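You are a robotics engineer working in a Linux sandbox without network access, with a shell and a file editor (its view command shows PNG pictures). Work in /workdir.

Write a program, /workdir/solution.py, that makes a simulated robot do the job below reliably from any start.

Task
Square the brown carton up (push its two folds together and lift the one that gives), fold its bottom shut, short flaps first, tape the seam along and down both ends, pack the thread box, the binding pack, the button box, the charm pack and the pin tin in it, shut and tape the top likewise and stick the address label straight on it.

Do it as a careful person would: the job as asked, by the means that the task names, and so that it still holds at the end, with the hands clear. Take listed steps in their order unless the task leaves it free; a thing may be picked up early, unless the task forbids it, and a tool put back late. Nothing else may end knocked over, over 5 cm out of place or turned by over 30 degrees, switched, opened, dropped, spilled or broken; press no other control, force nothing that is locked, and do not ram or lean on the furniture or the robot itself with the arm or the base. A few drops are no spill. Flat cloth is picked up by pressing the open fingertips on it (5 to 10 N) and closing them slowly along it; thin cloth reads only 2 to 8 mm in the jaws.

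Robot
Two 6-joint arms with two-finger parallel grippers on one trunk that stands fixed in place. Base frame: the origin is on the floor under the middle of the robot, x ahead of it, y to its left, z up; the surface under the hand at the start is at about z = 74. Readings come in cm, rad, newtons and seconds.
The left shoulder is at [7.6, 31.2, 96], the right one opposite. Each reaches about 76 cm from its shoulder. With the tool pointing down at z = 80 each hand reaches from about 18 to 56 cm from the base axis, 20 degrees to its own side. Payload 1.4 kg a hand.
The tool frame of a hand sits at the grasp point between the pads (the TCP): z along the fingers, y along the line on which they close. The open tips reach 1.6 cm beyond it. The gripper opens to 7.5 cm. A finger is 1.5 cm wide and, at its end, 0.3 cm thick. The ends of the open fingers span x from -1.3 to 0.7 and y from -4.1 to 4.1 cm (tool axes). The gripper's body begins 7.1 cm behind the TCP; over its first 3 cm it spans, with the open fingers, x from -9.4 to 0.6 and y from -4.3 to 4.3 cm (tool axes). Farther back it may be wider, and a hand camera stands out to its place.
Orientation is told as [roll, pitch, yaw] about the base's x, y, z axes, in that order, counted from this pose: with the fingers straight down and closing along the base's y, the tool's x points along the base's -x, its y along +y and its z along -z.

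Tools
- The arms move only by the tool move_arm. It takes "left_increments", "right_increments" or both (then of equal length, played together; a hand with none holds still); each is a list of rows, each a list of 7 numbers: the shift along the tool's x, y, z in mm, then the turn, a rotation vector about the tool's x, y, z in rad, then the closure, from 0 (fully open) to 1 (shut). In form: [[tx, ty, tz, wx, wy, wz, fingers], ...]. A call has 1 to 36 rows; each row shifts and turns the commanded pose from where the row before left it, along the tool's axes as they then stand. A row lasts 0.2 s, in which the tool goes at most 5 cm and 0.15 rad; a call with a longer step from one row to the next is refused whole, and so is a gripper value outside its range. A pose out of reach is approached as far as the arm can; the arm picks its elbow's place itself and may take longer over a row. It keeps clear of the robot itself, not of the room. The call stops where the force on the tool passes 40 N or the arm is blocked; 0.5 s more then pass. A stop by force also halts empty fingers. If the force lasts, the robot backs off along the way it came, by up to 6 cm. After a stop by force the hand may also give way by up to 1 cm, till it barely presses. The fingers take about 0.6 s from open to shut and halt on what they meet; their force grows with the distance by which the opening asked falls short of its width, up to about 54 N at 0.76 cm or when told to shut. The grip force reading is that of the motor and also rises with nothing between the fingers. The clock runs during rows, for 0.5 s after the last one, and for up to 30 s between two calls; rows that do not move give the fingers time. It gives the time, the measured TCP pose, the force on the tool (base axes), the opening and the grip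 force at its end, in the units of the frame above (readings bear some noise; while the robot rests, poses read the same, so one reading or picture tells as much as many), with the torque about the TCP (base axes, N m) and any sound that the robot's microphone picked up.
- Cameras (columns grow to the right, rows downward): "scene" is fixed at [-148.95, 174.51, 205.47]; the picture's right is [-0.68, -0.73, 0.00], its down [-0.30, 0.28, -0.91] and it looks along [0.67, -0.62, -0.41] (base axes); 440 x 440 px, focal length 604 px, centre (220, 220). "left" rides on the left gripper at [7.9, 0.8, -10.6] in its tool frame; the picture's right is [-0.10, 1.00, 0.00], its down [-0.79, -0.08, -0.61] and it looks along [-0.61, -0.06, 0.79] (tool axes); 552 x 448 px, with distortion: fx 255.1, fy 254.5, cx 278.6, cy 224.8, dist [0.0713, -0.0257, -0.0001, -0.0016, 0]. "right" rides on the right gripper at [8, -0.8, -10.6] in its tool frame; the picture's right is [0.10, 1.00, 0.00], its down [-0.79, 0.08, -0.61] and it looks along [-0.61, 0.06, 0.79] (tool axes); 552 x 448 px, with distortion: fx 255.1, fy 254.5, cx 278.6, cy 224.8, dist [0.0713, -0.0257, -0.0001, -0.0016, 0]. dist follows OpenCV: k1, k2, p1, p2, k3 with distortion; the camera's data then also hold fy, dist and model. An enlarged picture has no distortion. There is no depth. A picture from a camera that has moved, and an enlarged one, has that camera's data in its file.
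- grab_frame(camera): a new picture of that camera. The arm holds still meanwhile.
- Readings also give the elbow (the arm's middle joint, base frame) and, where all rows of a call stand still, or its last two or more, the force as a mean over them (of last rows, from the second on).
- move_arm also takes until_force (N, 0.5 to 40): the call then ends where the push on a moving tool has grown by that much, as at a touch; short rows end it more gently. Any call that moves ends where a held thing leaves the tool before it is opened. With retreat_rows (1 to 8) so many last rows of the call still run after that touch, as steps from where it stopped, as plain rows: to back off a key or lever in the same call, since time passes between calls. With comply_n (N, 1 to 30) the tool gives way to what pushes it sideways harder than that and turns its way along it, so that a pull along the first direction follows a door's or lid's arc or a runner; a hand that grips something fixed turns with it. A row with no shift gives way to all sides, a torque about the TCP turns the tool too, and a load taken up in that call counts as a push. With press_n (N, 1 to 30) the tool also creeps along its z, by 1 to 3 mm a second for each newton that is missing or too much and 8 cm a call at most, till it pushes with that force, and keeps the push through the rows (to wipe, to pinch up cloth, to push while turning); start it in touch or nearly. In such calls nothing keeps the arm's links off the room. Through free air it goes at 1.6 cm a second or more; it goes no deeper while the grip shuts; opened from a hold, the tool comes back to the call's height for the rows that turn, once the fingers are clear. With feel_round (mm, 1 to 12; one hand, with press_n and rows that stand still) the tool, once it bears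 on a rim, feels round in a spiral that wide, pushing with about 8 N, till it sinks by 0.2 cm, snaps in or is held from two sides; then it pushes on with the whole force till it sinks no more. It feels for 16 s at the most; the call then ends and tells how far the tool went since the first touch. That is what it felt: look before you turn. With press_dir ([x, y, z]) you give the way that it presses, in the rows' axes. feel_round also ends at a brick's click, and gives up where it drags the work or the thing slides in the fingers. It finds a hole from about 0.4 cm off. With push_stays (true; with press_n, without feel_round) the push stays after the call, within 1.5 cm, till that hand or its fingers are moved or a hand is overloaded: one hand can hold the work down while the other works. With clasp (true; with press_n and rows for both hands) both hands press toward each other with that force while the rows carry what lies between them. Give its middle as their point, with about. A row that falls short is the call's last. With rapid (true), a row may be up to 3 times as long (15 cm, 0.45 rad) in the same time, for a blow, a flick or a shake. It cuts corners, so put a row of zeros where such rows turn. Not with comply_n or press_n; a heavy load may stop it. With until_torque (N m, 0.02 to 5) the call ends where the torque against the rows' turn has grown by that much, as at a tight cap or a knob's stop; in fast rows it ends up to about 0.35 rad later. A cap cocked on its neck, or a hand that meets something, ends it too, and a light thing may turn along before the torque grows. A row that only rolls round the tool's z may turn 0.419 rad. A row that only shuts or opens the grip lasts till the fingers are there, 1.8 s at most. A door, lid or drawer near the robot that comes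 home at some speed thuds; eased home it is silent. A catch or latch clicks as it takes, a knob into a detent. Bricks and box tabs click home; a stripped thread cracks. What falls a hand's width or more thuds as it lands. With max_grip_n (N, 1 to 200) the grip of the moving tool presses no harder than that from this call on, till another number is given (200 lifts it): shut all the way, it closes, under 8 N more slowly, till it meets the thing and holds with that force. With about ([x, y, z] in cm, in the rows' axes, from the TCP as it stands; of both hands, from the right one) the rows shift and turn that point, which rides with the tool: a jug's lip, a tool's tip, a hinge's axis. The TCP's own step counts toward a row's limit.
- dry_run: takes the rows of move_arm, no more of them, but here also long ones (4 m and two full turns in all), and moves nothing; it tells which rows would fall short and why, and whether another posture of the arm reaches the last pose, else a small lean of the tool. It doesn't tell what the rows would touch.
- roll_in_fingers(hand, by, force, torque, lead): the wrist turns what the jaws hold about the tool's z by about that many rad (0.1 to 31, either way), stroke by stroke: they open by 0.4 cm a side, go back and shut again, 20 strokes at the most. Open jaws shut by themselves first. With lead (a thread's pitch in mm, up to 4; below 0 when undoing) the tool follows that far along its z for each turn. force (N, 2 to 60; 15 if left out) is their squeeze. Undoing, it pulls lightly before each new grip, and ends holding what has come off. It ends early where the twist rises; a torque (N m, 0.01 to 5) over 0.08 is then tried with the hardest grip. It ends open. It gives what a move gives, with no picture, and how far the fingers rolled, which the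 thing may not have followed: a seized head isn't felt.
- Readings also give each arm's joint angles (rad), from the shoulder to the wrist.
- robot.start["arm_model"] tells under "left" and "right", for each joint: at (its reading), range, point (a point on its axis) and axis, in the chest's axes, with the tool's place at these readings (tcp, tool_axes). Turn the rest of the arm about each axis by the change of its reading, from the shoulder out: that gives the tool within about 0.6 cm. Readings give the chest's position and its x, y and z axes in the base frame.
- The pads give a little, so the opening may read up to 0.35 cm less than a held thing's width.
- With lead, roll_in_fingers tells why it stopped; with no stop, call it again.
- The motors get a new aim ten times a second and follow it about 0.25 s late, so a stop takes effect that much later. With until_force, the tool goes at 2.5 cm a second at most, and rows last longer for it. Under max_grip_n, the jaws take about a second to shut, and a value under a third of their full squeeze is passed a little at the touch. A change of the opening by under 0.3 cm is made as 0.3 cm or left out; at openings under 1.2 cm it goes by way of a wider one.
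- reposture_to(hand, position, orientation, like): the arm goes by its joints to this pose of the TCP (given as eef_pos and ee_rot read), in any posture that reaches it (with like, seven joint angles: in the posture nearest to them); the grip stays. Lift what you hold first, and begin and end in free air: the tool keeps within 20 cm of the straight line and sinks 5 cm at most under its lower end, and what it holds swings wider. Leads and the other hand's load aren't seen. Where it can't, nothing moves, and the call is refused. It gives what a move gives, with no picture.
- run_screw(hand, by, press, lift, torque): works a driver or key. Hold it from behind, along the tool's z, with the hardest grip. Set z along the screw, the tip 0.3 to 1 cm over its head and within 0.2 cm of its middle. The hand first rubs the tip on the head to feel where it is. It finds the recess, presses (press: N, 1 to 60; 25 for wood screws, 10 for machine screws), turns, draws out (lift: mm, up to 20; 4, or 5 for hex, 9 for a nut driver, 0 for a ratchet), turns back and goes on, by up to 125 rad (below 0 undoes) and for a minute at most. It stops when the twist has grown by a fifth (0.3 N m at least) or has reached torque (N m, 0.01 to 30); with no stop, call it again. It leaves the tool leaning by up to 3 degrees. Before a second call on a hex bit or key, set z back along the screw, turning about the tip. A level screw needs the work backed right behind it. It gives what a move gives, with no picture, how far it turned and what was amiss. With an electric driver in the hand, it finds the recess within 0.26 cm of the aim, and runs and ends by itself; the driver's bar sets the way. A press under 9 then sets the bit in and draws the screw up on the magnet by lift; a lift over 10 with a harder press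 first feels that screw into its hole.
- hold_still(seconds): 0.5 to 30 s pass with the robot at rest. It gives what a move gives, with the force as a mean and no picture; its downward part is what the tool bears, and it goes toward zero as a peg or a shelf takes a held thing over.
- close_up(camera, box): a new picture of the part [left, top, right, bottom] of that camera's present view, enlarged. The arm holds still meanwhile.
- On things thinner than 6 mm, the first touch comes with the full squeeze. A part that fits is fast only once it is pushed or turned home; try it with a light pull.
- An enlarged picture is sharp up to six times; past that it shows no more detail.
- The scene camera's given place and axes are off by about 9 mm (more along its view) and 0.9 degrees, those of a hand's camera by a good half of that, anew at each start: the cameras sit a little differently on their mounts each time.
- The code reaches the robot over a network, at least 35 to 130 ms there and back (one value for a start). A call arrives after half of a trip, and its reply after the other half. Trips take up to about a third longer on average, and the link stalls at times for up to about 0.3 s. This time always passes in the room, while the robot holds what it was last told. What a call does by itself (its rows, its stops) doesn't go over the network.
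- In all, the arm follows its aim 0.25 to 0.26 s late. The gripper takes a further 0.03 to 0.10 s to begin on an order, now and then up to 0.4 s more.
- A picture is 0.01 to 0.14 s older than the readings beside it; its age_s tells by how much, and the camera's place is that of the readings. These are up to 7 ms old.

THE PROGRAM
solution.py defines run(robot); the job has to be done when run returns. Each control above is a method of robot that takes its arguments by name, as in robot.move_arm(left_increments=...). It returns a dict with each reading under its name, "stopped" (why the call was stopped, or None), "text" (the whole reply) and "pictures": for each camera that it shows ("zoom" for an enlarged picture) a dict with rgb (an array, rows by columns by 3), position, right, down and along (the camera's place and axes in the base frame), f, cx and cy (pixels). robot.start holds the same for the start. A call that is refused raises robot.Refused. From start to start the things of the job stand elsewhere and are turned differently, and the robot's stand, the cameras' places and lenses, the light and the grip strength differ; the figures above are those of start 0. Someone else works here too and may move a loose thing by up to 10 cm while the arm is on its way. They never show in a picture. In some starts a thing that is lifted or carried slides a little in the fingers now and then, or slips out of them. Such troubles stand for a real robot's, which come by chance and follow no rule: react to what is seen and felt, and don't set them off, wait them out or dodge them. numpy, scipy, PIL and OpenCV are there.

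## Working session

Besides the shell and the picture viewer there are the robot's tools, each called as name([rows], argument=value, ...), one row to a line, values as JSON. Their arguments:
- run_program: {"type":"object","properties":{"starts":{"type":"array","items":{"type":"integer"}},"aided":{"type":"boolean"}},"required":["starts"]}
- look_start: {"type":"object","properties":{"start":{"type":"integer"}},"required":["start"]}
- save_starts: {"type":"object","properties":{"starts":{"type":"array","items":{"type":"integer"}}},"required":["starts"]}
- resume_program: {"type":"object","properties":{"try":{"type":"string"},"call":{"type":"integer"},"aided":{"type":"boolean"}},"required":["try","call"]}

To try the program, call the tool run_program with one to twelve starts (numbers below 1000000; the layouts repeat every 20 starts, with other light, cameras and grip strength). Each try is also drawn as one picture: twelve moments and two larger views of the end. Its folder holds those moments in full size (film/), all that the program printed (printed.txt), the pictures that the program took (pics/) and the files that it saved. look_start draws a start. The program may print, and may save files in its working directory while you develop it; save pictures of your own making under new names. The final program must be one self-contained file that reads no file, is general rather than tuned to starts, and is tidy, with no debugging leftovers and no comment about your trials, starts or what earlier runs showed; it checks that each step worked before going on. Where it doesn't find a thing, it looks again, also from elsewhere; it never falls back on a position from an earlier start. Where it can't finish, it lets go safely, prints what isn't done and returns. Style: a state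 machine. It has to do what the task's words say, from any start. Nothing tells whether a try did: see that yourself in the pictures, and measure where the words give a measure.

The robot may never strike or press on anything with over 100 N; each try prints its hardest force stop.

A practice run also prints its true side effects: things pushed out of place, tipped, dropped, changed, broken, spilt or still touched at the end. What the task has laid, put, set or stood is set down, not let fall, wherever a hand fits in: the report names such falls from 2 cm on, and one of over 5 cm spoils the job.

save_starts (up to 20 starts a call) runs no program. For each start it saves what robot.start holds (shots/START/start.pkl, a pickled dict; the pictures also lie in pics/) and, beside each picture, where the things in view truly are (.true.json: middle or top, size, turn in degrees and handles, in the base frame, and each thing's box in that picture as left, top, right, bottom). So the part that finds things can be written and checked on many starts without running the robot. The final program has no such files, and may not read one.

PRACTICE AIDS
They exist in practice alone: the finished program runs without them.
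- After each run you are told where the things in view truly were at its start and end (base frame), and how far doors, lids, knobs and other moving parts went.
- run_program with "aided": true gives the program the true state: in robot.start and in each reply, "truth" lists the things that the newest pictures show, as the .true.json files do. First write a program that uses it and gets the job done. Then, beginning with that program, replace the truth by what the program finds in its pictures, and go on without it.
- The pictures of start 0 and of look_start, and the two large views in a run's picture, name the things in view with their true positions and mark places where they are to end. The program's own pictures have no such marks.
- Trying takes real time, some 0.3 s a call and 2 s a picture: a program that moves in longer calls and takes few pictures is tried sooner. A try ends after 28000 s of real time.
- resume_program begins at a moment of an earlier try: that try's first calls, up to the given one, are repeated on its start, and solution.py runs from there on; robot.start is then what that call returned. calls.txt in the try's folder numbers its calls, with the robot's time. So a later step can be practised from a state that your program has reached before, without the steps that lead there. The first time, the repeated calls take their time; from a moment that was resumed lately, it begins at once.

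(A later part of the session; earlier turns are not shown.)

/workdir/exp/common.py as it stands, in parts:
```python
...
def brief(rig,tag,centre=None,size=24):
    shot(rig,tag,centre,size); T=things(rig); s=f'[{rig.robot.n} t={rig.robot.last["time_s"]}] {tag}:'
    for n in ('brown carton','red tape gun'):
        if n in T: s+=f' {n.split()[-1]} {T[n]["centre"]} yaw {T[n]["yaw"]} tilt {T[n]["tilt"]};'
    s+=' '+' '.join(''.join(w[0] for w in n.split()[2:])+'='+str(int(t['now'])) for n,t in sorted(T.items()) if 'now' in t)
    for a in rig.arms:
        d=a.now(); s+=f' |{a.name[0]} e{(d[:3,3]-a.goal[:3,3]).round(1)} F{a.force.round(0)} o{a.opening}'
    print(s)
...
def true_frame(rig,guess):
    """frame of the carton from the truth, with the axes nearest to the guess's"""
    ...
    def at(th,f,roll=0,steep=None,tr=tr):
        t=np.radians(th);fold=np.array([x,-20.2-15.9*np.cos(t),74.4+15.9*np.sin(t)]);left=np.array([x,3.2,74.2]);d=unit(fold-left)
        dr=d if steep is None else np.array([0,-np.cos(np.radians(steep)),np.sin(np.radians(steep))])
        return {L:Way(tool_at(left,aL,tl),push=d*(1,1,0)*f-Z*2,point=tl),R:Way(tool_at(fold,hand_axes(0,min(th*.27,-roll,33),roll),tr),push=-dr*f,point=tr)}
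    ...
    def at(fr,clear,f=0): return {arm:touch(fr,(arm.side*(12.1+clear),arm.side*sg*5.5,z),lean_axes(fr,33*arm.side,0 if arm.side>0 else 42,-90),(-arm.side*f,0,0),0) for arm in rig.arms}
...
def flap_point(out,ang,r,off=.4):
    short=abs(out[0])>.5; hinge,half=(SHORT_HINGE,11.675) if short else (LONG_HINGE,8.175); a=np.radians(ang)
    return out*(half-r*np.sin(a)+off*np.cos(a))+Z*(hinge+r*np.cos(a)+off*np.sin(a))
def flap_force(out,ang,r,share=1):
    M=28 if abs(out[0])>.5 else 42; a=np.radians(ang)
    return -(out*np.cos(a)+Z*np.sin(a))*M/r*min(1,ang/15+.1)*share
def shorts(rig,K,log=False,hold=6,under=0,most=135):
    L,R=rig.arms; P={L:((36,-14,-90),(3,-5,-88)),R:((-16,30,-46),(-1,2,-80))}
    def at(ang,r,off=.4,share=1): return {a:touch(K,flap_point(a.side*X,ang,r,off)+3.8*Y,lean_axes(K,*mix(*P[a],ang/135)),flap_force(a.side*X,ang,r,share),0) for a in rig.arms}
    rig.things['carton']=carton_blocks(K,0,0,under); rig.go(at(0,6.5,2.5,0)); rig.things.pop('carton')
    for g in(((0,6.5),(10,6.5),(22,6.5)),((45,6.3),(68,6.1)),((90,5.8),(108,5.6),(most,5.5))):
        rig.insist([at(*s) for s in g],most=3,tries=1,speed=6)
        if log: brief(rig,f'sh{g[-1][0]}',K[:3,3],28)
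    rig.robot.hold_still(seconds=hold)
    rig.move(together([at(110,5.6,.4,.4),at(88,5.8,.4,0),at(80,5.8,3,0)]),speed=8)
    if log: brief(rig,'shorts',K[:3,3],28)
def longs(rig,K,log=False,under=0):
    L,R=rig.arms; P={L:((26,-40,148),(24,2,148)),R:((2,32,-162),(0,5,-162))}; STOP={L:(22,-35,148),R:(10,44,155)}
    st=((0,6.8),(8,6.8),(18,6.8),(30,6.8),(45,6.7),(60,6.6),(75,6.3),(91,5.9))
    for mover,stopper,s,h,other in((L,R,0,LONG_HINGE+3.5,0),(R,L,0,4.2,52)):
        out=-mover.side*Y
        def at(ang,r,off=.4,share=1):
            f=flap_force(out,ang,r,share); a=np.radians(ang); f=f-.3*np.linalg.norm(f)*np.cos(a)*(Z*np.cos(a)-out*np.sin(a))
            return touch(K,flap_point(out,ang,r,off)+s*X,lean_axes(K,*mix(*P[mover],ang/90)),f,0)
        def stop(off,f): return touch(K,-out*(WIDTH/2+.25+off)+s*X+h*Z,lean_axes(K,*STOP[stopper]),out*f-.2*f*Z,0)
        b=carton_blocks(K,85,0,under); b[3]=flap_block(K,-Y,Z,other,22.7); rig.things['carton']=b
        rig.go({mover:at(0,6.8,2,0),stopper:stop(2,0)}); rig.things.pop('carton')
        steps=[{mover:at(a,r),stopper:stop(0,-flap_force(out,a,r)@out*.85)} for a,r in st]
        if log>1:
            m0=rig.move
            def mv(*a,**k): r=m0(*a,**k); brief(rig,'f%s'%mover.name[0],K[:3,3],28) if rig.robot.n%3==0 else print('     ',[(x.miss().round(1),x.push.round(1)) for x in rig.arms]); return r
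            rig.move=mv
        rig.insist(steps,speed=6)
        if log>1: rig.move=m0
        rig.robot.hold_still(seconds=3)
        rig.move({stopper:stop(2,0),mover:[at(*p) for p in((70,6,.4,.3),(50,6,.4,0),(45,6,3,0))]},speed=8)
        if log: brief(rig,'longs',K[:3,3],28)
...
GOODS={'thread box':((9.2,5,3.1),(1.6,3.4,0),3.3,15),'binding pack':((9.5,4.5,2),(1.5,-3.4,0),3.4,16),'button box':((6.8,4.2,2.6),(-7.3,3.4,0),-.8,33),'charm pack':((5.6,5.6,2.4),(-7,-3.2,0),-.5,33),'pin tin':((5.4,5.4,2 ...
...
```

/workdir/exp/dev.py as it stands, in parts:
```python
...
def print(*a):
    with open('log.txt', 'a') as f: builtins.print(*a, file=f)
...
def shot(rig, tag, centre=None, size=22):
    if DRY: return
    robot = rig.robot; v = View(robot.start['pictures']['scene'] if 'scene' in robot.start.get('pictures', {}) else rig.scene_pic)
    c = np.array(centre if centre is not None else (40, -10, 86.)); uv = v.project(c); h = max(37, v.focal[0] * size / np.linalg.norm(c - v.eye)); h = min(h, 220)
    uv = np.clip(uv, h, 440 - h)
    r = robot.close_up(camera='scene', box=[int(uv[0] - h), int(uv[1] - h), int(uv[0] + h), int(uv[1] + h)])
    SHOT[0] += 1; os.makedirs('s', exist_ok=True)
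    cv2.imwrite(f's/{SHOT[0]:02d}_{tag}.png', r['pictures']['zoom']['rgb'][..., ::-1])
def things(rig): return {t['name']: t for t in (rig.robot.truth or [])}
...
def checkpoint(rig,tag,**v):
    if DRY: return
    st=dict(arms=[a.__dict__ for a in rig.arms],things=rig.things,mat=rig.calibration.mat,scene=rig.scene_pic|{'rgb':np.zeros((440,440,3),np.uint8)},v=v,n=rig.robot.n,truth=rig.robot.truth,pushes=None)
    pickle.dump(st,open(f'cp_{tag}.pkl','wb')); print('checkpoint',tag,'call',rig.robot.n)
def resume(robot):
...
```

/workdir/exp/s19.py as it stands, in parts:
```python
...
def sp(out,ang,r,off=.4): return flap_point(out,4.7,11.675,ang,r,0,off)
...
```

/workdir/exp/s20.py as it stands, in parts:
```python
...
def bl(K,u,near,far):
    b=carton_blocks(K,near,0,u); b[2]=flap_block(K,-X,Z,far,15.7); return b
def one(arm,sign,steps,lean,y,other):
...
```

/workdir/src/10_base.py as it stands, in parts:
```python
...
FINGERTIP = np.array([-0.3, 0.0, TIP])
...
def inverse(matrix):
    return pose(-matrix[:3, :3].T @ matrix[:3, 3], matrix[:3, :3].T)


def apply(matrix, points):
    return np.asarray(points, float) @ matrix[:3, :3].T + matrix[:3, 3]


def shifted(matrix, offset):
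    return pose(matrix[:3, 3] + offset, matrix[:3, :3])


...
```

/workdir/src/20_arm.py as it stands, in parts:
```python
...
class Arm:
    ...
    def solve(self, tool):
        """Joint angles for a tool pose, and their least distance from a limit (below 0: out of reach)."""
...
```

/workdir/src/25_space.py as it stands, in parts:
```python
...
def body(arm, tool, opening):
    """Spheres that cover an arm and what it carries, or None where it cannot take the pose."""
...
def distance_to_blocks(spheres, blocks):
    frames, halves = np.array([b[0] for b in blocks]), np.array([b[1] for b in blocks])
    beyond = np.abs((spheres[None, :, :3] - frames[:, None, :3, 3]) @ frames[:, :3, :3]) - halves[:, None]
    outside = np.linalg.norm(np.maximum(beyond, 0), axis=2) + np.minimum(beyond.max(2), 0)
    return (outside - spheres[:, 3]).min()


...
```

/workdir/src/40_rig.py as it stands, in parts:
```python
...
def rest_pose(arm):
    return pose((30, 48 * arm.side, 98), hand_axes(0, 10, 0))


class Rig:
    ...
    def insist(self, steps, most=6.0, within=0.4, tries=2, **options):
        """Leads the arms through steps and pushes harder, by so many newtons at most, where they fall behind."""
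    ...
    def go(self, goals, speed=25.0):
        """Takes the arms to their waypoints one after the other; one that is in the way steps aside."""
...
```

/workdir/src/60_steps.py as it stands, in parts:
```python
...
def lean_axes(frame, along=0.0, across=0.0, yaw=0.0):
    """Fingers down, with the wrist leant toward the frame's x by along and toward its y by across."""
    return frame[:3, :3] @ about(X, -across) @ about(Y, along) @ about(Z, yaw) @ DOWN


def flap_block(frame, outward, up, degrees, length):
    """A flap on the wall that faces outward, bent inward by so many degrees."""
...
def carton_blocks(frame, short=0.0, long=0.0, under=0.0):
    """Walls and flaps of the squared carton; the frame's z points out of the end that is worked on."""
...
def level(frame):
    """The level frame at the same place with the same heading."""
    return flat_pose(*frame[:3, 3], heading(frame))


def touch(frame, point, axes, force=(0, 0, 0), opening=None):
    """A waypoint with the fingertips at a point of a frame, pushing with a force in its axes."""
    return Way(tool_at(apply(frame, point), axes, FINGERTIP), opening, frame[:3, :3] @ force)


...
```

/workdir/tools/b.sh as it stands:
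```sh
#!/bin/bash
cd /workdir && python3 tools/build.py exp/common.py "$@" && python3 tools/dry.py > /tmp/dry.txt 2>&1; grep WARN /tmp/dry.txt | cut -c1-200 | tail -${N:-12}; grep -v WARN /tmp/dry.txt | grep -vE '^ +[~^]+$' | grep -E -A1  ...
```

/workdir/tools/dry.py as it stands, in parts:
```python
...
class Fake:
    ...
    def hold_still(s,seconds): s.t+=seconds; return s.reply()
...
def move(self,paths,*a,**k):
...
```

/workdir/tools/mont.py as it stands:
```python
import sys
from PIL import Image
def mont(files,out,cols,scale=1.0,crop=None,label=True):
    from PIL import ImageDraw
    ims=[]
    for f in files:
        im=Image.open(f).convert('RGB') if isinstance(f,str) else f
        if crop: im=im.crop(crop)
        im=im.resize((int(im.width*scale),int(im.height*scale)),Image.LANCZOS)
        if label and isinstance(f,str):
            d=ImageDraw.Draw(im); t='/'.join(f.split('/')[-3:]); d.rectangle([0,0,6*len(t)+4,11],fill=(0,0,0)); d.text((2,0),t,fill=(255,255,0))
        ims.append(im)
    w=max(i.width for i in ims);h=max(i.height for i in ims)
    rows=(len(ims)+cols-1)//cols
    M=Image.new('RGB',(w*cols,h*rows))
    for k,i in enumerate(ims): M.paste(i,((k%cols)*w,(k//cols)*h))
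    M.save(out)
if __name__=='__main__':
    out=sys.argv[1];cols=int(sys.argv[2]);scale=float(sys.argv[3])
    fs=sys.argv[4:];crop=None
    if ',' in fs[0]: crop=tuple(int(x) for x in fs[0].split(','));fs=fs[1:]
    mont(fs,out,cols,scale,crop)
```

```bash
cd /workdir; cat src/30_view.py; cat exp/s1.py; cat exp/s19.py; cat exp/s20.py; cat exp/e25.py; cat exp/e19.py; cat exp/e23.py; cat tools/dry.py tools/lib.py tools/build.py
```

```text
# ---------------------------------------------------------------- pictures

class View:
    """A picture with the camera that took it."""

    def __init__(self, picture):
        self.rgb = np.ascontiguousarray(picture["rgb"])
        axes = nearest_rotation(np.array([picture["right"], picture["down"], picture["along"]], float).T)
        self.told = pose(picture["position"], axes)
        self.camera = self.told
        self.focal = np.array([picture["f"], picture.get("fy", picture["f"])], float)
        self.centre = np.array([picture["cx"], picture["cy"]], float) - 0.5
        self.distortion = np.array(picture.get("dist", np.zeros(5)), float)
        self.size = np.array(self.rgb.shape[1::-1])

    @property
    def eye(self):
        return self.camera[:3, 3]

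    def own_rays(self, pixels):
        """Directions of pixels in the camera's axes."""
        points = ((np.asarray(pixels, float) - self.centre) / self.focal).reshape(-1, 1, 2)
        plain = cv2.undistortPointsIter(points, np.eye(3), self.distortion, None, None, (3, 20, 1e-6))[:, 0]
        return np.c_[plain, np.ones(len(plain))]

    def on_level(self, pixels, height):
        """Where pixels meet a level plane."""
        rays = self.own_rays(pixels) @ self.camera[:3, :3].T
        return self.eye + rays * ((height - self.eye[2]) / np.minimum(rays[:, 2:], -1e-3))

    def project(self, points):
        local = (np.asarray(points, float) - self.eye) @ self.camera[:3, :3]
        depth = np.maximum(local[..., 2], 1e-3)
        x, y = local[..., 0] / depth, local[..., 1] / depth
        k1, k2, p1, p2, _ = self.distortion
        r2 = np.minimum(x * x + y * y, 2.5)
        radial = 1 + k1 * r2 + k2 * r2 * r2
        bent = np.stack([x * radial + 2 * p1 * x * y + p2 * (r2 + 2 * x * x),
                         y * radial + p1 * (r2 + 2 * y * y) + 2 * p2 * x * y], -1)
        return np.clip(bent * self.focal + self.centre, -1e4, 1e4)

    def mat(self):
        """Mask of the green mat."""
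        r, g, b = cv2.split(cv2.GaussianBlur(self.rgb.astype(np.float32), (0, 0), 1.5) + 4)
        green = ((g > 1.12 * r) & (b > 0.62 * g) & (b < 1.1 * g) & (g > 25)).astype(np.uint8)
        return cv2.morphologyEx(green, cv2.MORPH_CLOSE, np.ones((5, 5), np.uint8))

    def grid_ridges(self):
        """Rays to points on the mat's lines, and the normals of the planes through those lines."""
        grey = np.log(self.rgb[..., 0].astype(float) + self.rgb[..., 1] + 10)
        gx, gy, xx, xy, yy = (ndimage.gaussian_filter(grey, 1.3, order=order)
                              for order in ((0, 1), (1, 0), (0, 2), (1, 1), (2, 0)))
        root = np.hypot((xx - yy) / 2, xy)
        across, lengthwise = root - (xx + yy) / 2, root + (xx + yy) / 2
        angle = 0.5 * np.arctan2(2 * xy, xx - yy)
        step = (gy * np.cos(angle) - gx * np.sin(angle)) / np.maximum(across, 1e-9)
        inside = cv2.erode(self.mat(), np.ones((7, 7), np.uint8), borderValue=0) > 0
        keep = inside & (across > 0.007) & (np.abs(step) < 0.55) & (np.abs(lengthwise) < 0.35 * across)
        if keep.sum() < 300:
            return None
        rows, columns = np.nonzero(keep)
        along = np.c_[np.cos(angle[keep]), np.sin(angle[keep])]
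        pixels = np.c_[columns, rows] + step[keep, None] * along[:, ::-1] * (-1, 1)
        rays = self.own_rays(pixels)
        return rays, unit(np.cross(rays, self.own_rays(pixels + along)))


def fit_grid(ridges, guess, focal, yaw=None, span=2.5):
    """The camera's axes and place in the frame of the mat's grid (x and y up to whole squares)."""
    rays, normals = ridges
    steep = unit(rays @ guess[:3, :3].T)[:, 2] < -0.35
    rays, normals = rays[steep], normals[steep]
    if len(rays) < 300:
        return None
    if yaw is None:
        seen = normals @ guess[:3, :3].T
        yaw = np.angle(np.exp(4j * np.arctan2(seen[:, 0], -seen[:, 1])).sum()) / 4
    axes = turn(-yaw * Z) @ guess[:3, :3]
    for scale in (0.15, 0.1, 0.06, 0.05, 0.04, 0.04):
        seen = normals @ axes.T
        family = (np.abs(seen[:, 1]) >= np.abs(seen[:, 0])).astype(int)
        lines = np.eye(3)[1 - family]
        error = (seen * lines).sum(1)
        slope = np.cross(seen, lines)
        weighted = slope / (1 + (error[:, None] / scale) ** 2) ** 2
        axes = turn(-np.linalg.solve(weighted.T @ slope + 0.5 * np.eye(3), weighted.T @ error)) @ axes
    rays, family = rays[np.abs(error) < 0.12], family[np.abs(error) < 0.12]
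    across = np.eye(3)[family]
    seen = rays @ axes.T
    reach = (seen * across).sum(1) / -seen[:, 2]
    heights = guess[2, 3] - TABLE + np.arange(-span, span, 0.05)
    waves = np.exp(2j * np.pi / SQUARE * np.outer(heights, reach)) / (1 + unit(seen)[:, 2] ** -4)
    waves = waves @ across[:, :2]
    best = np.abs(waves).sum(1).argmax()
    place = np.r_[-np.angle(waves[best]) / (2 * np.pi) * SQUARE, heights[best]]
    for scale in (3, 2, 1.5, 1, 1, 0.7, 0.5, 0.5, 0.5):
        seen = rays @ axes.T
        reach = (seen * across).sum(1) / -seen[:, 2]
        gradient = place[2] * (across + np.outer(reach, Z)) / -seen[:, 2:]
        pixel = np.linalg.norm((gradient @ axes)[:, :2], axis=1) / focal + 1e-9
        error = wrap(place[family] + place[2] * reach, SQUARE) / pixel
        slope = np.c_[across[:, :2], reach, np.cross(seen, gradient)] / pixel[:, None]
        clear = SQUARE / pixel > 7
        weighted = slope * (clear / (1 + (error / scale) ** 2) ** 2)[:, None]
        normal = weighted.T @ slope + 1e-3 * np.eye(6)
        step = -np.linalg.solve(normal, weighted.T @ error)
        place, axes = place + step[:3], turn(step[3:]) @ axes
    good = clear & (np.abs(error) < 0.7)
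    spread = np.sqrt(np.diag(np.linalg.inv(normal)))
    if min(np.bincount(family[good], minlength=2)) < 120 or good.sum() < 0.68 * clear.sum():
        return None
    if spread[:3].max() > 0.05:
        return None
    return pose(place, axes), yaw


class Calibration:
    """Finds the arms' joint and camera errors, and the mat's pose, from sightings of the grid."""

    JOINT_SPREAD = np.radians([0.5, 0.7, 0.7, 2.0, 2.5, 3.5])
    MOUNT_SPREAD = np.array([0.008, 0.008, 0.008, 0.35, 0.35, 0.5])

    def __init__(self, arms):
        self.arms = arms
        self.sightings = []
        self.mat = None                # yaw and the two phases of the grid
        self.settled = False

    def camera(self, arm, view, offsets, mount):
        tool = arm.chain(view.angles + offsets + view.sag)[0] @ view.unread
        mounted = view.mounted
        return tool @ pose(mounted[:3, 3] + mount[3:], turn(mount[:3]) @ mounted[:3, :3])

    def place(self, arm, view):
        """Gives a hand's picture its best camera pose."""
        chain = arm.chain(arm.angles)
        view.arm, view.angles, view.sag, view.opening = arm, arm.angles, arm.sag(*chain), arm.opening
        view.unread = inverse(chain[0]) @ arm.read
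        view.mounted = inverse(arm.read) @ view.told
        view.grid = None
        guess = self.camera(arm, view, arm.offsets, arm.mount)
        ridges = view.grid_ridges()
        tilts = [(0, 0)] if self.settled else [(0, 0), (3, 0), (-3, 0), (0, 3), (0, -3)]
        for tilt in tilts if ridges else []:
            tilted = pose(guess[:3, 3], turn(np.radians([*tilt, 0])) @ guess[:3, :3])
            yaw = self.mat[0] if self.mat is not None else None
            found = fit_grid(ridges, tilted, view.focal[0], yaw, 0.6 if self.settled else 2.5)
            if found:
                view.grid = found[0]
                if self.mat is None:
                    self.mat = np.array([found[1], 0.0, 0.0])
                break
        self.refresh(view)

    def miss(self, grid, camera, mat):
        """Turn and shift by which a sighting of the grid differs from a camera pose."""
        frame = turn(mat[0] * Z)
        shift = grid[:3, 3] - (camera[:3, 3] - (40, 0, TABLE)) @ frame
        shift[:2] = wrap(shift[:2] - mat[1:], SQUARE)
        return turn_vector(frame @ grid[:3, :3] @ camera[:3, :3].T), frame @ shift

    def refresh(self, view):
        view.camera = self.camera(view.arm, view, view.arm.offsets, view.arm.mount)
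        view.exact = False
        if self.settled and view.grid is not None:
            rotation, shift = self.miss(view.grid, view.camera, self.mat)
            if np.linalg.norm(rotation) < 0.035 and np.linalg.norm(shift) < 0.8:
                view.camera = pose(view.eye + shift, turn(rotation) @ view.camera[:3, :3])
                view.exact = True

    def misses(self, values):
        rows = []
        for view in self.sightings:
            own = values[3:15] if view.arm is self.arms[0] else values[15:]
            camera = self.camera(view.arm, view, own[:6], own[6:])
            rows.append(np.concatenate(self.miss(view.grid, camera, values[:3])))
        return np.array(rows)

    def solve(self, views):
        """Fits all errors to the views; returns how many of them agree for each arm."""
        self.sightings += [view for view in views if view.grid is not None]
        if not self.sightings:
            return [0, 0]
        spread = np.tile(np.r_[self.JOINT_SPREAD, self.MOUNT_SPREAD], 2)
        noise = np.array([0.004, 0.004, 0.0025, 0.08, 0.08, 0.09])

        def fit(values, used):
            def residuals(v):
                return np.r_[(self.misses(v) / noise * used).ravel(), v[3:] / spread]
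            scale = np.r_[0.01, 0.3, 0.3, spread]
            return least_squares(residuals, values, loss="soft_l1", f_scale=2.5, x_scale=scale,
                                 ftol=1e-4, max_nfev=15).x

        values = np.r_[self.mat, np.concatenate([np.r_[arm.offsets, arm.mount] for arm in self.arms])]
        if not self.settled:
            values[0] -= np.median(self.misses(values)[:, 2])
            values = fit(values, np.array([1, 1, 1, 0, 0, 1]))
            shifts = self.misses(values)[:, 3:] @ turn(values[0] * Z)
            values[1:3] += np.angle(np.exp(2j * np.pi / SQUARE * shifts[:, :2]).sum(0)) * SQUARE / (2 * np.pi)
        values = fit(values, np.ones(6))
        self.mat = values[:3]
        for arm, own in zip(self.arms, values[3:].reshape(2, 12)):
            arm.offsets, arm.mount = own[:6], own[6:]
        agree = np.abs(self.misses(values) / noise).max(1) < 4
        counts = [sum(ok for ok, view in zip(agree, self.sightings) if view.arm is arm) for arm in self.arms]
        self.settled = self.settled or (min(counts) >= 5 and agree.mean() > 0.7)
        return counts

exec(open('/workdir/tools/clear.py').read())
class FR: start=start(16)
rig=Rig(FR); L,R=rig.arms
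rig.things={'feeder':[block(np.eye(4),(13,12,7.6),(62,-31,77.8))],'items':[block(np.eye(4),(23,20,3.7),(47,21,75.85))],'gun':[block(np.eye(4),(30.7,12.5,5.8),(44.9,-47,76.9))]}
ROOMB=FURNITURE+[b for v in rig.things.values() for b in v]
def flap_point(out,hinge,half,ang,r,side,off=.4):
    a=np.radians(ang); return out*(half-r*np.sin(a)+off*np.cos(a))+Z*(hinge+r*np.cos(a)+off*np.sin(a))+side
def check(arm,way,blocks,opening=0,near=2.2):
    S=body(arm,way.tool,opening)
    if S is None: return -3+arm.solve(way.tool)[1]*10,None
    tip=apply(way.tool,FINGERTIP); d=np.linalg.norm(S[:,:3]-tip,axis=1)
    T=S[d>near+opening/2]
    return min(arm.solve(way.tool)[1]*12,distance_to_blocks(S,ROOMB)/1.5,distance_to_blocks(T,blocks)*1.5),S
def cem(score,lo,hi,n=120,rounds=14,seed=0,x0=None):
    rng=np.random.default_rng(seed); lo,hi=np.array(lo,float),np.array(hi,float)
    P=rng.uniform(lo,hi,(n*2,len(lo))) if x0 is None else np.clip(np.array(x0)+rng.normal(size=(n,len(lo)))*(hi-lo)*.08*(np.arange(n)>0)[:,None],lo,hi)
    V=np.array([score(p) for p in P])
    for k in range(rounds):
        top=P[np.argsort(-V)[:max(8,n//8)]]; m=len(top)
        Q=np.clip(top[rng.integers(0,m//2,n//2)]+.7*(top[rng.integers(0,m,n//2)]-top[rng.integers(0,m,n//2)])+rng.normal(size=(n//2,len(lo)))*(hi-lo)*.03/(1+k/4),lo,hi)
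        P=np.vstack([P,Q]); V=np.r_[V,[score(p) for p in Q]]
    return V.max(),P[V.argmax()]
np.set_printoptions(precision=1,suppress=True,linewidth=200)
import sys
exec(open('/workdir/exp/s1.py').read())
rig.things.pop('gun'); rig.things.pop('items'); rig.things['feeder']=[block(np.eye(4),(17,15,7.6),(60.3,-31,77.8))]
ROOMB=FURNITURE+[b for v in rig.things.values() for b in v]
Ks=[(flat_pose(44,-8.8,87.1,145),0),(flat_pose(42.8,-7.2,79.2,150),90)]
def cam(way,arm):
    c=apply(way.tool,(8,.8*arm.side,-10.6)); return max(c[0]-22,c[2]-90)/2
def sp(out,ang,r,off=.4): return flap_point(out,4.7,11.675,ang,r,0,off)
def knots(p,a): return np.array([np.interp(a,(0,70,135),p[i::3][:3]) for i in range(3)])
AS=((0,6.5),(25,6.5),(50,6.3),(70,6.1),(85,5.9),(100,5.7),(118,5.6),(138,5.5))
BS={(i,a):carton_blocks(K,a,0,u) for i,(K,u) in enumerate(Ks) for a,r in AS}
def one(arm,p):
    out=[];SS=[]
    for i,(K,u) in enumerate(Ks):
        for a,r in AS:
            B=BS[i,a]; w=touch(K,sp(arm.side*X,a,r)+p[9]*Y,lean_axes(K,*knots(p,a))); S=body(arm,w.tool,0); m=arm.solve(w.tool)[1]
            if S is None: out.append(-3+m*10); SS.append(None); continue
            own=B[2] if arm is R else B[8]; rest=[b for b in B if b is not own]; d=np.linalg.norm(S[:,:3]-apply(w.tool,FINGERTIP),axis=1)
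            out.append(min(m*12,distance_to_blocks(S,ROOMB)/1.5,distance_to_blocks(S,rest),distance_to_blocks(S[d>2.6],[own])*4,cam(w,arm)*2)); SS.append(S)
    return out,SS
def pen(p,arm): return .003*(abs(p[0]-28*arm.side)+abs(p[1])+abs(p[6])+abs(p[7]))+.002*(abs(p[2]-p[5])+abs(p[5]-p[8]))
def both(p,show=False):
    a,SA=one(L,p[:10]); b,SB=one(R,p[10:]); c=[-3 if x is None or y is None else distance_between(x,y)/1.5 for x,y in zip(SA,SB)]
    if show: print(np.round([a,b,c],1))
    return min(min(a+b+c),2.2)-pen(p,L)-pen(p[10:],R)
yl,yr=int(sys.argv[1]),int(sys.argv[2]); best=[]
for arm,y in((L,yl),(R,yr)):
    s=arm.side; lo=[min(12*s,45*s),-25,y-45,min(-5*s,35*s),-20,y-35,-25,-20,y-30,-4.5]; hi=[max(12*s,45*s),35,y+45,max(-5*s,35*s),25,y+35,25,20,y+30,4.5]
    v,p=cem(lambda p:min(min(one(arm,p)[0]),2.4)-pen(p,arm),lo,hi,n=70,rounds=16); print(arm.name,round(v,2),p); best.append((p,lo,hi))
v,p=cem(both,best[0][1]+best[1][1],best[0][2]+best[1][2],n=70,rounds=22,x0=np.r_[best[0][0],best[1][0]]); print(yl,yr,round(v,2),p[:10],p[10:]); both(p,True)
import sys
exec(open('/workdir/exp/s19.py').read().split("AS=")[0])
def bl(K,u,near,far):
    b=carton_blocks(K,near,0,u); b[2]=flap_block(K,-X,Z,far,15.7); return b
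def one(arm,sign,steps,lean,y,other):
    out=[];SS=[]
    for i,(K,u) in enumerate(Ks):
        for k,(a,r) in enumerate(steps):
            o=a if other is None else other; B=bl(K,u,*((a,o) if sign>0 else (o,a))); own=B[8] if sign>0 else B[2]
            w=touch(K,sp(sign*X,a,r)+y*Y,lean_axes(K,*mix(lean[:3],lean[3:6],(a-steps[0][0])/(steps[-1][0]-steps[0][0])))); S=body(arm,w.tool,0); m=arm.solve(w.tool)[1]
            if S is None: out.append(-3+m*10); SS.append(None); continue
            rest=[b for b in B if b is not own]; d=np.linalg.norm(S[:,:3]-apply(w.tool,FINGERTIP),axis=1)
            out.append(min(m*12,distance_to_blocks(S,ROOMB)/1.5,distance_to_blocks(S,rest),distance_to_blocks(S[d>2.6],[own])*4+1,cam(w,arm)*2)); SS.append(S)
    return out,SS
S1=((0,6.5),(25,6.5),(50,6.3),(72,6.1)); S2=((72,6.1),(90,5.8),(115,5.6),(140,5.5)); S3=((50,6.3),(70,6.1),(90,5.8),(115,5.6),(140,5.5))
def both(p,show=False):
    a,SA=one(L,1,S1,p[:6],p[6],None); b,SB=one(R,-1,S1,p[7:13],p[13],None); c=[-3 if x is None or y is None else distance_between(x,y)/1.5 for x,y in zip(SA,SB)]
    if show: print(np.round([a,b,c],1))
    return min(min(a+b+c),2.6)-.004*(abs(p[0]-30)+abs(p[1])+abs(p[7]+28)+abs(p[8])+abs(p[4])+abs(p[11])+abs(p[2]-p[5])+abs(p[9]-p[12]))-.04*abs(p[6]-p[13])
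if sys.argv[1]=='a':
  for yr in(-70,-170):
    v,p=cem(both,[15,-20,150,0,-20,150,-3,-40,-10,yr-40,-30,-10,yr-40,-3],[45,20,210,35,20,210,3,-12,45,yr+40,5,35,yr+40,3],n=80,rounds=24); print('both',round(v,2),p[:7],p[7:]); both(p,True)
else:
  for name,sign,st,o in(('near',1,S2,45),('far',-1,S3,88)):
    f=lambda p:min(min(one(L,sign,st,p[:6],p[6],o)[0]),3)-.004*(abs(p[1])+abs(p[4])+abs(p[2]-180)+abs(p[5]-180)+abs(p[0]-15*sign)+abs(p[3]+25*sign))-.05*abs(p[6])
    v,p=cem(f,[-10,-20,150,-25,-20,150,-2],[45,20,210,45,20,210,2],n=70,rounds=20); print(name,round(v,2),p); print(np.round(one(L,sign,st,p[:6],p[6],o)[0],1))
def run(robot):
    rig,v=resume(robot); L,R=rig.arms; shot(rig,'a'); K=level(true_frame(rig,v['K'])); 
    for n in GOODS: rig.things.pop(n,0)
    shorts(rig,K,True,under=90,most=122); K=level(true_frame(rig,K)); print(K[:3,3],heading(K)); longs(rig,K,True,90)
    K=level(true_frame(rig,K)); print(K[:3,3],heading(K)); rig.things['carton']=carton_blocks(K,90,50,90); take_gun(rig,true_gun(rig,PARK),BACKHAND)
    straddle(rig,K,6,30); rig.things['carton']=carton_blocks(K,90,90,90); brief(rig,'straddle',K[:3,3],28)
    K=level(true_frame(rig,K)); tape(rig,K); K=level(true_frame(rig,K)); rig.things['carton']=carton_blocks(K,90,90,90)
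    rig.go({L:rest_pose(L)}); lay_gun(rig,PARK,BACKHAND); checkpoint(rig,'closed',K=K)
    rig.go({L:Way(eye_pose(rig,L,apply(K,(24,-5,20)),apply(K,(11,0,2))),0)}); zoom(rig,L,'near',apply(K,(12,0,2)),9); rig.go({L:rest_pose(L)})
    rig.go({R:Way(eye_pose(rig,R,apply(K,(-20,10,20)),apply(K,(-11,0,2))),0)}); zoom(rig,R,'far',apply(K,(-12,0,2)),9)
def run(robot):
    rig=setup(robot);L,R=rig.arms
    take_gun(rig,HOME,FOREHAND); lay_gun(rig,PARK,FOREHAND); G=true_gun(rig,PARK)
    rig.go({R:pose((38,-38,88),hand_axes())})
    square(rig); shot(rig,'sq'); K=true_frame(rig,pose((39.5,-8.5,82.4),np.array([Y,-Z,-X]).T)); rig.things['carton']=carton_blocks(K); rig.go({R:rest_pose(R)})
    K=level(by_flap(rig,K,flat_pose(*STATION[:2],87.1,STATION[2]),carton_blocks(K))); brief(rig,'up',K[:3,3],28); print(K[:3,3],heading(K)); checkpoint(rig,'up',K=K)
    shorts(rig,K,True); K=level(true_frame(rig,K)); print(K[:3,3],heading(K)); longs(rig,K,True)
    K=level(true_frame(rig,K)); print(K[:3,3],heading(K)); rig.things['carton']=carton_blocks(K,90,50); take_gun(rig,G,BACKHAND)
    straddle(rig,K,6,30); rig.things['carton']=carton_blocks(K,90,90); brief(rig,'straddle',K[:3,3],28)
    K=level(true_frame(rig,K)); tape(rig,K)
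def run(robot):
    rig,v=resume(robot); L,R=rig.arms; K=v['K']
    K=tumble(rig,K,False); print(K); B=carton_blocks(K,0,0,90); rig.things['carton']=B; rig.go({R:rest_pose(R)}); checkpoint(rig,'lying',K=K)
    K=level(by_flap(rig,K,flat_pose(*TOPS[:2],79.45,TOPS[2]),B,5.45,True)); brief(rig,'up',K[:3,3],28); print(K[:3,3],heading(K)); rig.things['carton']=carton_blocks(K,0,0,90); checkpoint(rig,'open',K=K)
    pack(rig,K); checkpoint(rig,'packed',K=K)
"""kinematics-only run of solution.py"""
import pickle,sys,os,numpy as np
os.makedirs('/tmp/dry',exist_ok=True); os.chdir('/tmp/dry')
if os.path.exists('log.txt'): os.remove('log.txt')
G={'DRY':True}; exec(compile(open('/workdir/solution.py').read(),'solution.py','exec'),G); G['DRY']=True
from scipy.spatial.transform import Rotation
class Fake:
    class Refused(Exception): pass
    def __init__(s):
        s.start=pickle.load(open('/workdir/shots/16/start.pkl','rb')); s.arms={n:G['Arm'](n,s.start) for n in('left','right')}
        s.cmd={n:a.read for n,a in s.arms.items()}; s.op={n:7.5 for n in s.arms}; s.t=0; s.worst={}
    def reply(s):
        r={'text':'','stopped':None,'time_s':round(s.t,1),'pictures':{}}
        for n,a in s.arms.items():
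            q,m=a.solve(s.cmd[n]); r[n+'_joint angles']=np.insert(q,2,0); r[n+'_eef_pos']=s.cmd[n][:3,3]
            r[n+'_ee_rot']=Rotation.from_matrix(s.cmd[n][:3,:3]@G['DOWN']).as_euler('xyz'); r[n+'_opening']=s.op[n]; r[n+'_wrist_force']=[0,0,0]; r[n+'_grasp_force']=0; r[n+'_torque']=[0,0,0]
        return r
    def move_arm(s,**k):
        for n in s.arms:
            for row in k.get(n+'_increments',[]):
                s.cmd[n]=s.cmd[n]@G['pose'](np.array(row[:3])/10,G['turn'](row[3:6])); s.op[n]=7.5*(1-row[6])
        s.t+=0.5+0.2*max(len(k.get(n+'_increments',[])) for n in s.arms); return s.reply()
    def hold_still(s,seconds): s.t+=seconds; return s.reply()
rows0=G['Rig'].rows; SEEN={}
def rows(self,arm,ways,counts):
    r=rows0(self,arm,ways,counts); SEEN[arm.name]=r[1]; return r
G['Rig'].rows=rows; move0=G['Rig'].move
def move(self,paths,*a,**k):
    SEEN.clear(); before={x.name:(None,x.goal,None,x.closure) for x in self.arms}; r=move0(self,paths,*a,**k); n=max(len(v) for v in SEEN.values()); w={}
    room={**{k:v for k,v in self.things.items() if k!='carton'},'plate':G['FURNITURE'][1:3],'board':G['FURNITURE'][3:]}
    for i in range(n):
        S={}
        for x in self.arms:
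            st=SEEN[x.name][i] if x.name in SEEN else before[x.name]; E=x.eased(st[1],x.point); S[x.name]=G['body'](x,E,7.5*(1-st[3])); m=(6-np.degrees(G['gap'](E,st[1])[1]))/10
            if x.name in SEEN:
                w[x.name+' eased6']=min(w.get(x.name+' eased6',9),m*10)
                if S[x.name] is not None:
                    for key,b in room.items(): w[x.name+' '+key]=min(w.get(x.name+' '+key,9),G['distance_to_blocks'](S[x.name],b))
                    if 'carton' in self.things:
                        T=S[x.name]; T=T[np.linalg.norm(T[:,:3]-st[1][:3,3],axis=1)>5.5]; w[x.name+' carton']=min(w.get(x.name+' carton',9),G['distance_to_blocks'](T,self.things['carton'])+.4)
        if all(v is not None for v in S.values()): w['arms']=min(w.get('arms',9),G['distance_between'](S['left'],S['right'])-.5)
    bad={k:round(float(v),1) for k,v in w.items() if v<0.6}
    if bad:
        import traceback; print('WARN',[(f.name,f.lineno) for f in traceback.extract_stack()[:-1] if f.filename=='solution.py'][-2:],bad)
    return r
G['Rig'].move=move
now0=G['Arm'].now; G['Arm'].now=lambda a: a.goal if hasattr(a,'goal') else now0(a)
f=Fake(); G['run'](f); print('dry ok, t=%.0f'%f.t)
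import glob,pickle,sys,os,time,json
for _f in sorted(glob.glob('/workdir/src/*.py')): exec(compile(open(_f).read(),_f,'exec'))
np.set_printoptions(precision=2,suppress=True,linewidth=220)
def start(s): return pickle.load(open(f'/workdir/shots/{s}/start.pkl','rb'))
def loadview(f):
    v=View.__new__(View); v.__dict__.update(pickle.load(open(f,'rb'))); return v
def ortho(v,x0,x1,y0,y1,z,res=30,grid=1):
    xs=np.arange(x0,x1,1/res); ys=np.arange(y1,y0,-1/res); P=np.stack([*np.meshgrid(xs,ys),np.full((len(ys),len(xs)),z)],-1)
    uv=v.project(P).astype(np.float32); im=cv2.remap(v.rgb,uv[...,0],uv[...,1],cv2.INTER_CUBIC)[...,::-1].copy()
    for x in np.arange(np.ceil(x0),x1,grid):
        cv2.putText(im,'%g'%x,(int((x-x0)*res)-8,12),0,.35,(0,255,255))
        for y in np.arange(np.ceil(y0),y1,grid): cv2.circle(im,(int(round((x-x0)*res)),int(round((y1-y)*res))),1,(0,255,255),-1)
    for y in np.arange(np.ceil(y0),y1,grid): cv2.putText(im,'%g'%y,(0,int((y1-y)*res)+4),0,.35,(0,255,255))
    return im
def lastrun(): return max(glob.glob('/workdir/runs/*/'),key=os.path.getmtime)
def probe(arm,tool,op=0,blocks=()):
    q,m=arm.solve(tool); S=body(arm,tool,op)
    return f'{arm.name[0]} q{q} m{m:.2f}'+('' if S is None else f' furn {distance_to_blocks(S,FURNITURE):.1f}'+''.join(f' {distance_to_blocks(S,b):.1f}' for b in blocks))
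def plane(v,F,u0,u1,w0,w1,res=30,axes=(0,1),off=0):
    us=np.arange(u0,u1,1/res); ws=np.arange(w1,w0,-1/res); U,W=np.meshgrid(us,ws); P=np.full(U.shape+(3,),float(off)); P[...,axes[0]]=U; P[...,axes[1]]=W
    uv=v.project(apply(F,P)).astype(np.float32); im=cv2.remap(v.rgb,uv[...,0],uv[...,1],cv2.INTER_CUBIC)[...,::-1].copy()
    for x in np.arange(np.ceil(u0),u1):
        cv2.putText(im,'%g'%x,(int((x-u0)*res)-8,12),0,.35,(0,255,255))
        for y in np.arange(np.ceil(w0),w1): cv2.circle(im,(int(round((x-u0)*res)),int(round((w1-y)*res))),1,(255,255,0),-1)
    for y in np.arange(np.ceil(w0),w1): cv2.putText(im,'%g'%y,(0,int((w1-y)*res)+4),0,.35,(0,255,255))
    return im
import sys,glob
parts=[open(f).read() for f in sorted(glob.glob('/workdir/src/*.py'))]
extra=sys.argv[1:]
if extra: parts+=[open('/workdir/exp/dev.py').read()]+[open(f).read() for f in extra]
src=''.join(parts).rstrip()+'\n'
compile(src,'solution.py','exec')
open('/workdir/solution.py','w').write(src)

import os,base64,zlib
if os.environ.get('CP'):
    run,tag=os.environ['CP'].split(':'); f=glob.glob(f'/workdir/runs/{run}*/cp_{tag}.pkl')[0]
    open('/workdir/solution.py','a').write('\nSTATE=%r\n'%base64.b64encode(zlib.compress(open(f,'rb').read())))
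```

```bash
cd /workdir; cat runs/046*/log.txt | cut -c1-220 | head -40; ls runs/046*/ runs/046*/s; python3 tools/mont.py v/a.png 4 0.8 $(ls runs/046*/s/*.png)
```

```text
[242 t=531.4] sh22: carton [45.3, 0.6, 79.2] yaw -31.0 tilt 90; gun [37.9, -54.9, 76.9] yaw 40.0 tilt 0; bbf=90 btf=1 bw=91 ftf=0 ltf=21 lw=88 rbf=89 rtf=16 rw=88 |l e[ 0.   0.2 -0. ] F[-6.  4.  0.] o0.0 |r e[ 0.1 -0.4 -
[245 t=534.0] sh68: carton [45.3, 0.6, 79.2] yaw -31.0 tilt 90; gun [37.9, -54.9, 76.9] yaw 40.0 tilt 0; bbf=90 btf=0 bw=91 ftf=0 ltf=71 lw=88 rbf=89 rtf=62 rw=88 |l e[ 0.2 -0.  -0.2] F[-3.  3.  3.] o0.0 |r e[-0.1 -0.3  
[249 t=537.4] sh122: carton [45.3, 0.6, 79.2] yaw -31.0 tilt 90; gun [37.9, -54.9, 76.9] yaw 40.0 tilt 0; bbf=90 btf=9 bw=91 ftf=0 ltf=127 lw=88 rbf=89 rtf=87 rw=88 |l e[-0.4  0.2 -0.1] F[ 2. -2.  2.] o0.0 |r e[ 0.  -0.2
[252 t=546.5] shorts: carton [45.2, 0.6, 79.2] yaw -31.0 tilt 90; gun [37.9, -54.9, 76.9] yaw 40.0 tilt 0; bbf=90 btf=1 bw=91 ftf=0 ltf=77 lw=88 rbf=89 rtf=55 rw=88 |l e[-0.1  0.  -0.2] F[ 1. -2.  0.] o0.0 |r e[ 0.2 -0.1
[40.99 -6.41 79.2 ] 149.0
[273 t=583.3] longs: carton [45.3, -2.8, 79.2] yaw -37.0 tilt 90; bbf=90 btf=1 bw=91 ftf=1 ltf=76 lw=88 rbf=89 rtf=50 rw=88 |l e[ 0.3  0.2 -0.7] F[ 1. -0. -2.] o0.0 |r e[-0.2 -0.2 -0.5] F[-1. -0.  0.] o0.0
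[294 t=611.1] longs: carton [49.0, 1.3, 79.2] yaw -35.0 tilt 90; bbf=90 btf=1 bw=90 ftf=1 ltf=76 lw=89 rbf=89 rtf=50 rw=89 |l e[ 0.4  0.9 -0.3] F[-1.  2. -0.] o0.0 |r e[-0.  -0.3 -0.2] F[-1.  0. -1.] o0.0
[44.31 -5.4  79.2 ] 145.0
gun None
[302 t=632.5] straddle: carton [38.4, -6.8, 79.2] yaw 6.0 tilt 90; gun [38.0, -54.6, 81.5] yaw 40.0 tilt 1; bbf=90 btf=1 bw=90 ftf=1 ltf=76 lw=89 rbf=89 rtf=50 rw=89 |l e[-6.9  6.4 -7.8] F[ 1. -2. -1.] o5.03 |r e[-0.1 -0
   no way right from ({'feeder': 12.0, 'items': 57.5, 'carton': 28.8, 'room': 5.0}, 37.1) to ({'feeder': 18.0, 'items': 5.6, 'carton': 1.0, 'room': 2.9}, 8.8)
runs/046_start16/:
calls.txt
film
film.png
log.txt
pics
printed.txt
s
solution.py

runs/046_start16/s:
01_a.png
02_sh22.png
03_sh68.png
04_sh122.png
05_shorts.png
06_longs.png
07_longs.png
08_straddle.png
```

View /workdir/v/a.png

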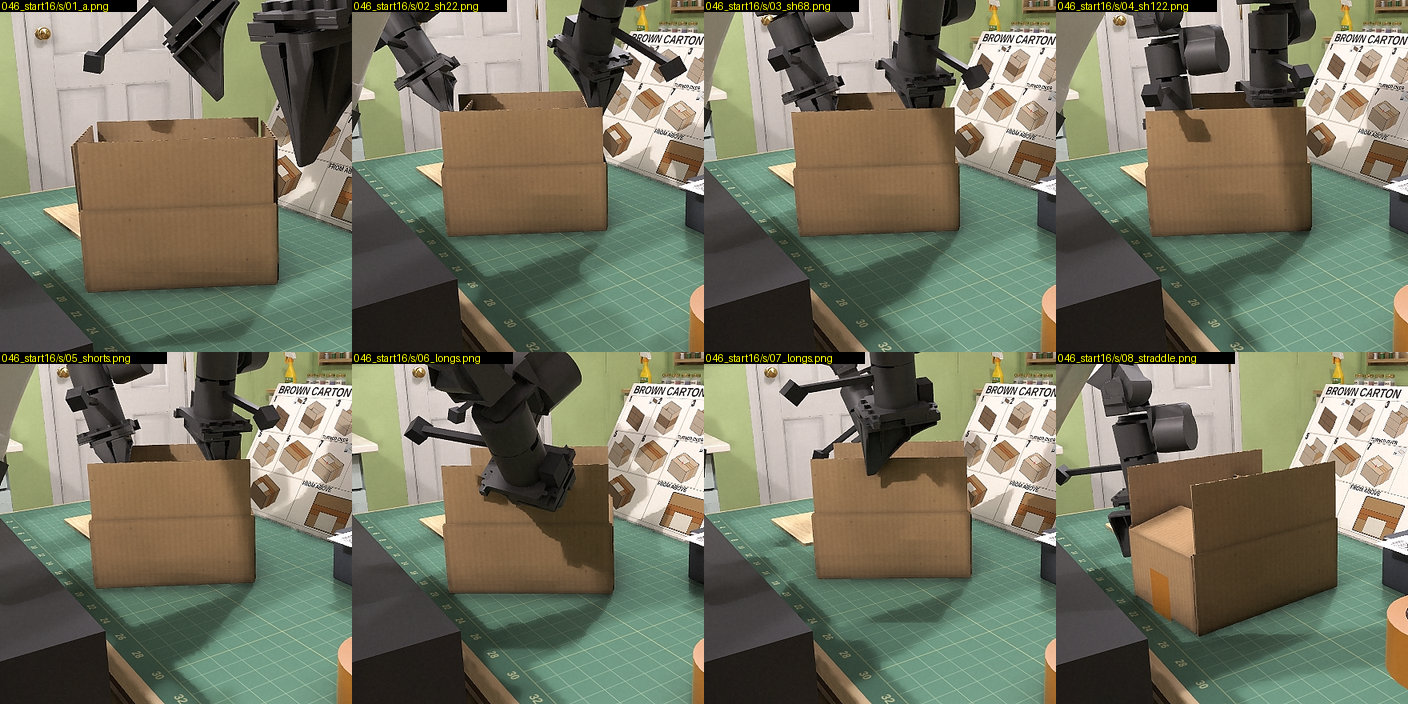

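```bash
cd /workdir; cat > exp/s21.py <<'E'
import sys
exec(open('/workdir/exp/s20.py').read().split("if sys.argv[1]")[0])
S3=((40,6.4),(70,6.1),(90,5.8),(115,5.6),(142,5.5))
arm=R if sys.argv[1]=='R' else L
for y0,w in((180,35),(-110,35)):
    f=lambda p:min(min(one(arm,-1,S3,p[:6],p[6],86)[0]),3)-.004*(abs(p[1])+abs(p[4])+abs(p[2]-p[5])+abs(p[0]+15)+abs(p[3]-25))-.05*abs(p[6])
    v,p=cem(f,[-20,-20,y0-w,-25,-20,y0-w,-2.5],[45,30,y0+w,45,30,y0+w,2.5],n=70,rounds=20); print(round(v,2),p); print(np.round(one(arm,-1,S3,p[:6],p[6],86)[0],1))
def parts(arm,lean,y,a=142,r=5.5):
  for K,u in Ks:
    B=bl(K,u,86,a); w=touch(K,sp(-X,a,r)+y*Y,lean_axes(K,*lean)); S=body(arm,w.tool,0)
    if S is None: print('unreach',arm.solve(w.tool)); continue
    d=np.linalg.norm(S[:,:3]-apply(w.tool,FINGERTIP),axis=1); S=S[d>2.6]
    out=[]
    for i,b in enumerate(B):
        D=[distance_to_blocks(s[None],[b]) for s in S]; k=int(np.argmin(D))
        if D[k]<3: out.append((i,round(D[k],1),apply(inverse(w.tool),S[k,:3]).round(1).tolist()))
    print(lean,arm.solve(w.tool)[1].round(2),out)
parts(arm,(25,0,180),0); parts(arm,(15,5,180),0)
E
python3 exp/s21.py R & python3 exp/s21.py L > /tmp/l.txt; wait; echo; cat /tmp/l.txt
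```

```text
1.66 [ 10.4   9.  178.7  22.3   3.7 179.2   0. ]
[2.  3.  2.8 2.6 1.8 4.7 3.  2.8 2.6 1.8]
0.52 [ 21.   15.5 -96.4  25.4  12.2 -96.7   1.2]
[4.6 2.7 1.6 1.  0.8 4.6 2.7 1.6 1.  0.8]
(25, 0, 180) 0.57 [(0, np.float64(2.0), [-3.2, -0.7, -1.8]), (2, np.float64(1.6), [-3.2, -0.7, -1.8]), (8, np.float64(1.3), [8.9, -0.8, -11.6])]
(25, 0, 180) 0.85 [(0, np.float64(2.0), [-3.2, 0.7, -1.8]), (2, np.float64(1.6), [-3.2, 0.7, -1.8]), (8, np.float64(1.3), [8.9, -0.8, -11.6])]
(15, 5, 180) 0.53 [(0, np.float64(1.3), [-3.2, 0.7, -1.8]), (2, np.float64(0.8), [-3.2, -0.7, -1.8]), (9, np.float64(2.8), [-4.4, -2.7, -8.0])]
(15, 5, 180) 0.8 [(0, np.float64(1.3), [-3.2, 0.7, -1.8]), (2, np.float64(0.8), [-3.2, -0.7, -1.8]), (9, np.float64(2.8), [-4.4, -2.7, -8.0])]

-0.57 [ 43.2  29.4 206.8  35.7  12.7 153.9  -2.4]
[1.1 3.2 2.2 0.9 0.2 3.4 3.2 2.2 0.9 0.2]
0.45 [ 36.8  14.5 -76.6  29.4  13.1 -75.7   1.1]
[2.4 1.8 1.3 0.9 0.8 1.8 1.5 1.3 0.9 0.8]
unreach (array([ 0.8,  1.1, -1. ,  1.1,  1.6,  0.2]), np.float64(-1.4474149113589088))
unreach (array([0.8, 1.3, 0.3, 0.9, 1.7, 0.2]), np.float64(-0.20105641898039883))
unreach (array([ 0.8,  1.2, -2.7,  1.3,  1.7,  0.2]), np.float64(-3.142911859283493))
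unreach (array([ 0.8,  1.3, -1.3,  1.1,  1.7,  0.2]), np.float64(-1.8322728687125958))
```

```bash
cd /workdir; python3 - <<'E'
s=open('exp/common.py').read()
a=s.index('def shorts('); b=s.index('def longs(')
new='''SHORT_LEAN={(1,1):((0,72,140),((29,12,169),(30,-5,169),(3,-14,178)),1.0),(-1,1):((0,72),((-12,39,-104),(-.5,14,-104)),.8),(-1,2):((40,142),((10,9,179),(22,4,179)),0)}
def on_short(K,key,ang,off=.4,share=1):
    knots,leans,y=SHORT_LEAN[key]; lean=[np.interp(ang,knots,c) for c in np.array(leans).T]; out=key[0]*X; r=np.interp(ang,(20,140),(6.5,5.5))
    f=flap_force(out,ang,r,share); a=np.radians(ang); f=f+.3*np.linalg.norm(f)*np.cos(a)*(out*np.sin(a)-Z*np.cos(a))
    return touch(K,flap_point(out,ang,r,off)+y*Y,lean_axes(K,*lean),f,0)
def bent(K,near,far,under):
    b=carton_blocks(K,near,0,under); b[2]=flap_block(K,-X,Z,far,15.7); return b
def shorts1(rig,K,under):
    L,R=rig.arms; at=lambda *a: {x:on_short(K,(x.side,1),*a) for x in rig.arms}
    rig.things['carton']=carton_blocks(K,0,0,under); rig.go(at(0,2.5,0)); rig.things.pop('carton')
    rig.insist([at(a) for a in(0,10,22,45,70)],most=3,tries=1,speed=6)
    rig.move({R:[on_short(K,(-1,1),50,.4,0),on_short(K,(-1,1),38,2.5,0),shifted(on_short(K,(-1,1),38,2.5,0).tool,4*Z)]},speed=8)
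    rig.things['carton']=bent(K,70,42,under); rig.go({R:rest_pose(R)}); rig.things.pop('carton')
def overbend(rig,K,arm,start,most,hold):
    key=(1,1) if arm.side>0 else (-1,2)
    rig.insist([{arm:on_short(K,key,a)} for a in np.linspace(start,most,5)],most=3,tries=1,speed=6)
    rig.robot.hold_still(seconds=hold); brief(rig,'held',K[:3,3],28)
    rig.move({arm:[on_short(K,key,110,.4,.4),on_short(K,key,88,.4,0),on_short(K,key,75,2,0)]},speed=8)
def shorts(rig,K,log=False,hold=2,under=0,most=140):
    L,R=rig.arms; shorts1(rig,K,under); overbend(rig,K,L,80,most,hold)
    rig.things['carton']=bent(K,84,42,under); rig.go({L:rest_pose(L)}); rig.go({R:on_short(K,(-1,2),40,2.5,0)}); rig.things.pop('carton')
    overbend(rig,K,R,44,most,hold)
    if log: brief(rig,'shorts',K[:3,3],28)
'''
open('exp/common.py','w').write(s[:a]+new+s[b:])
E
cat > exp/e26.py <<'E'
def run(robot):
    rig,v=resume(robot); L,R=rig.arms; shot(rig,'a'); K=level(true_frame(rig,v['K'])); c=K[:3,3]
    for n in GOODS: rig.things.pop(n,0)
    shorts1(rig,K,90); brief(rig,'one',c,28)
    for hold in(1,1,28):
        overbend(rig,K,L,80,122,hold); brief(rig,'rest%d'%hold,c,28)
    overbend(rig,K,L,80,140,2); brief(rig,'rest',c,28)
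    rig.things['carton']=bent(K,84,42,90); rig.go({L:rest_pose(L)}); rig.go({R:on_short(K,(-1,2),40,2.5,0)}); rig.things.pop('carton')
    overbend(rig,K,R,44,122,2); brief(rig,'rest',c,28); K=level(true_frame(rig,K)); checkpoint(rig,'far',K=K)
    longs(rig,K,True,90)
E
CP=044:packed tools/b.sh exp/e26.py
```

```text
dry ok, t=137
```

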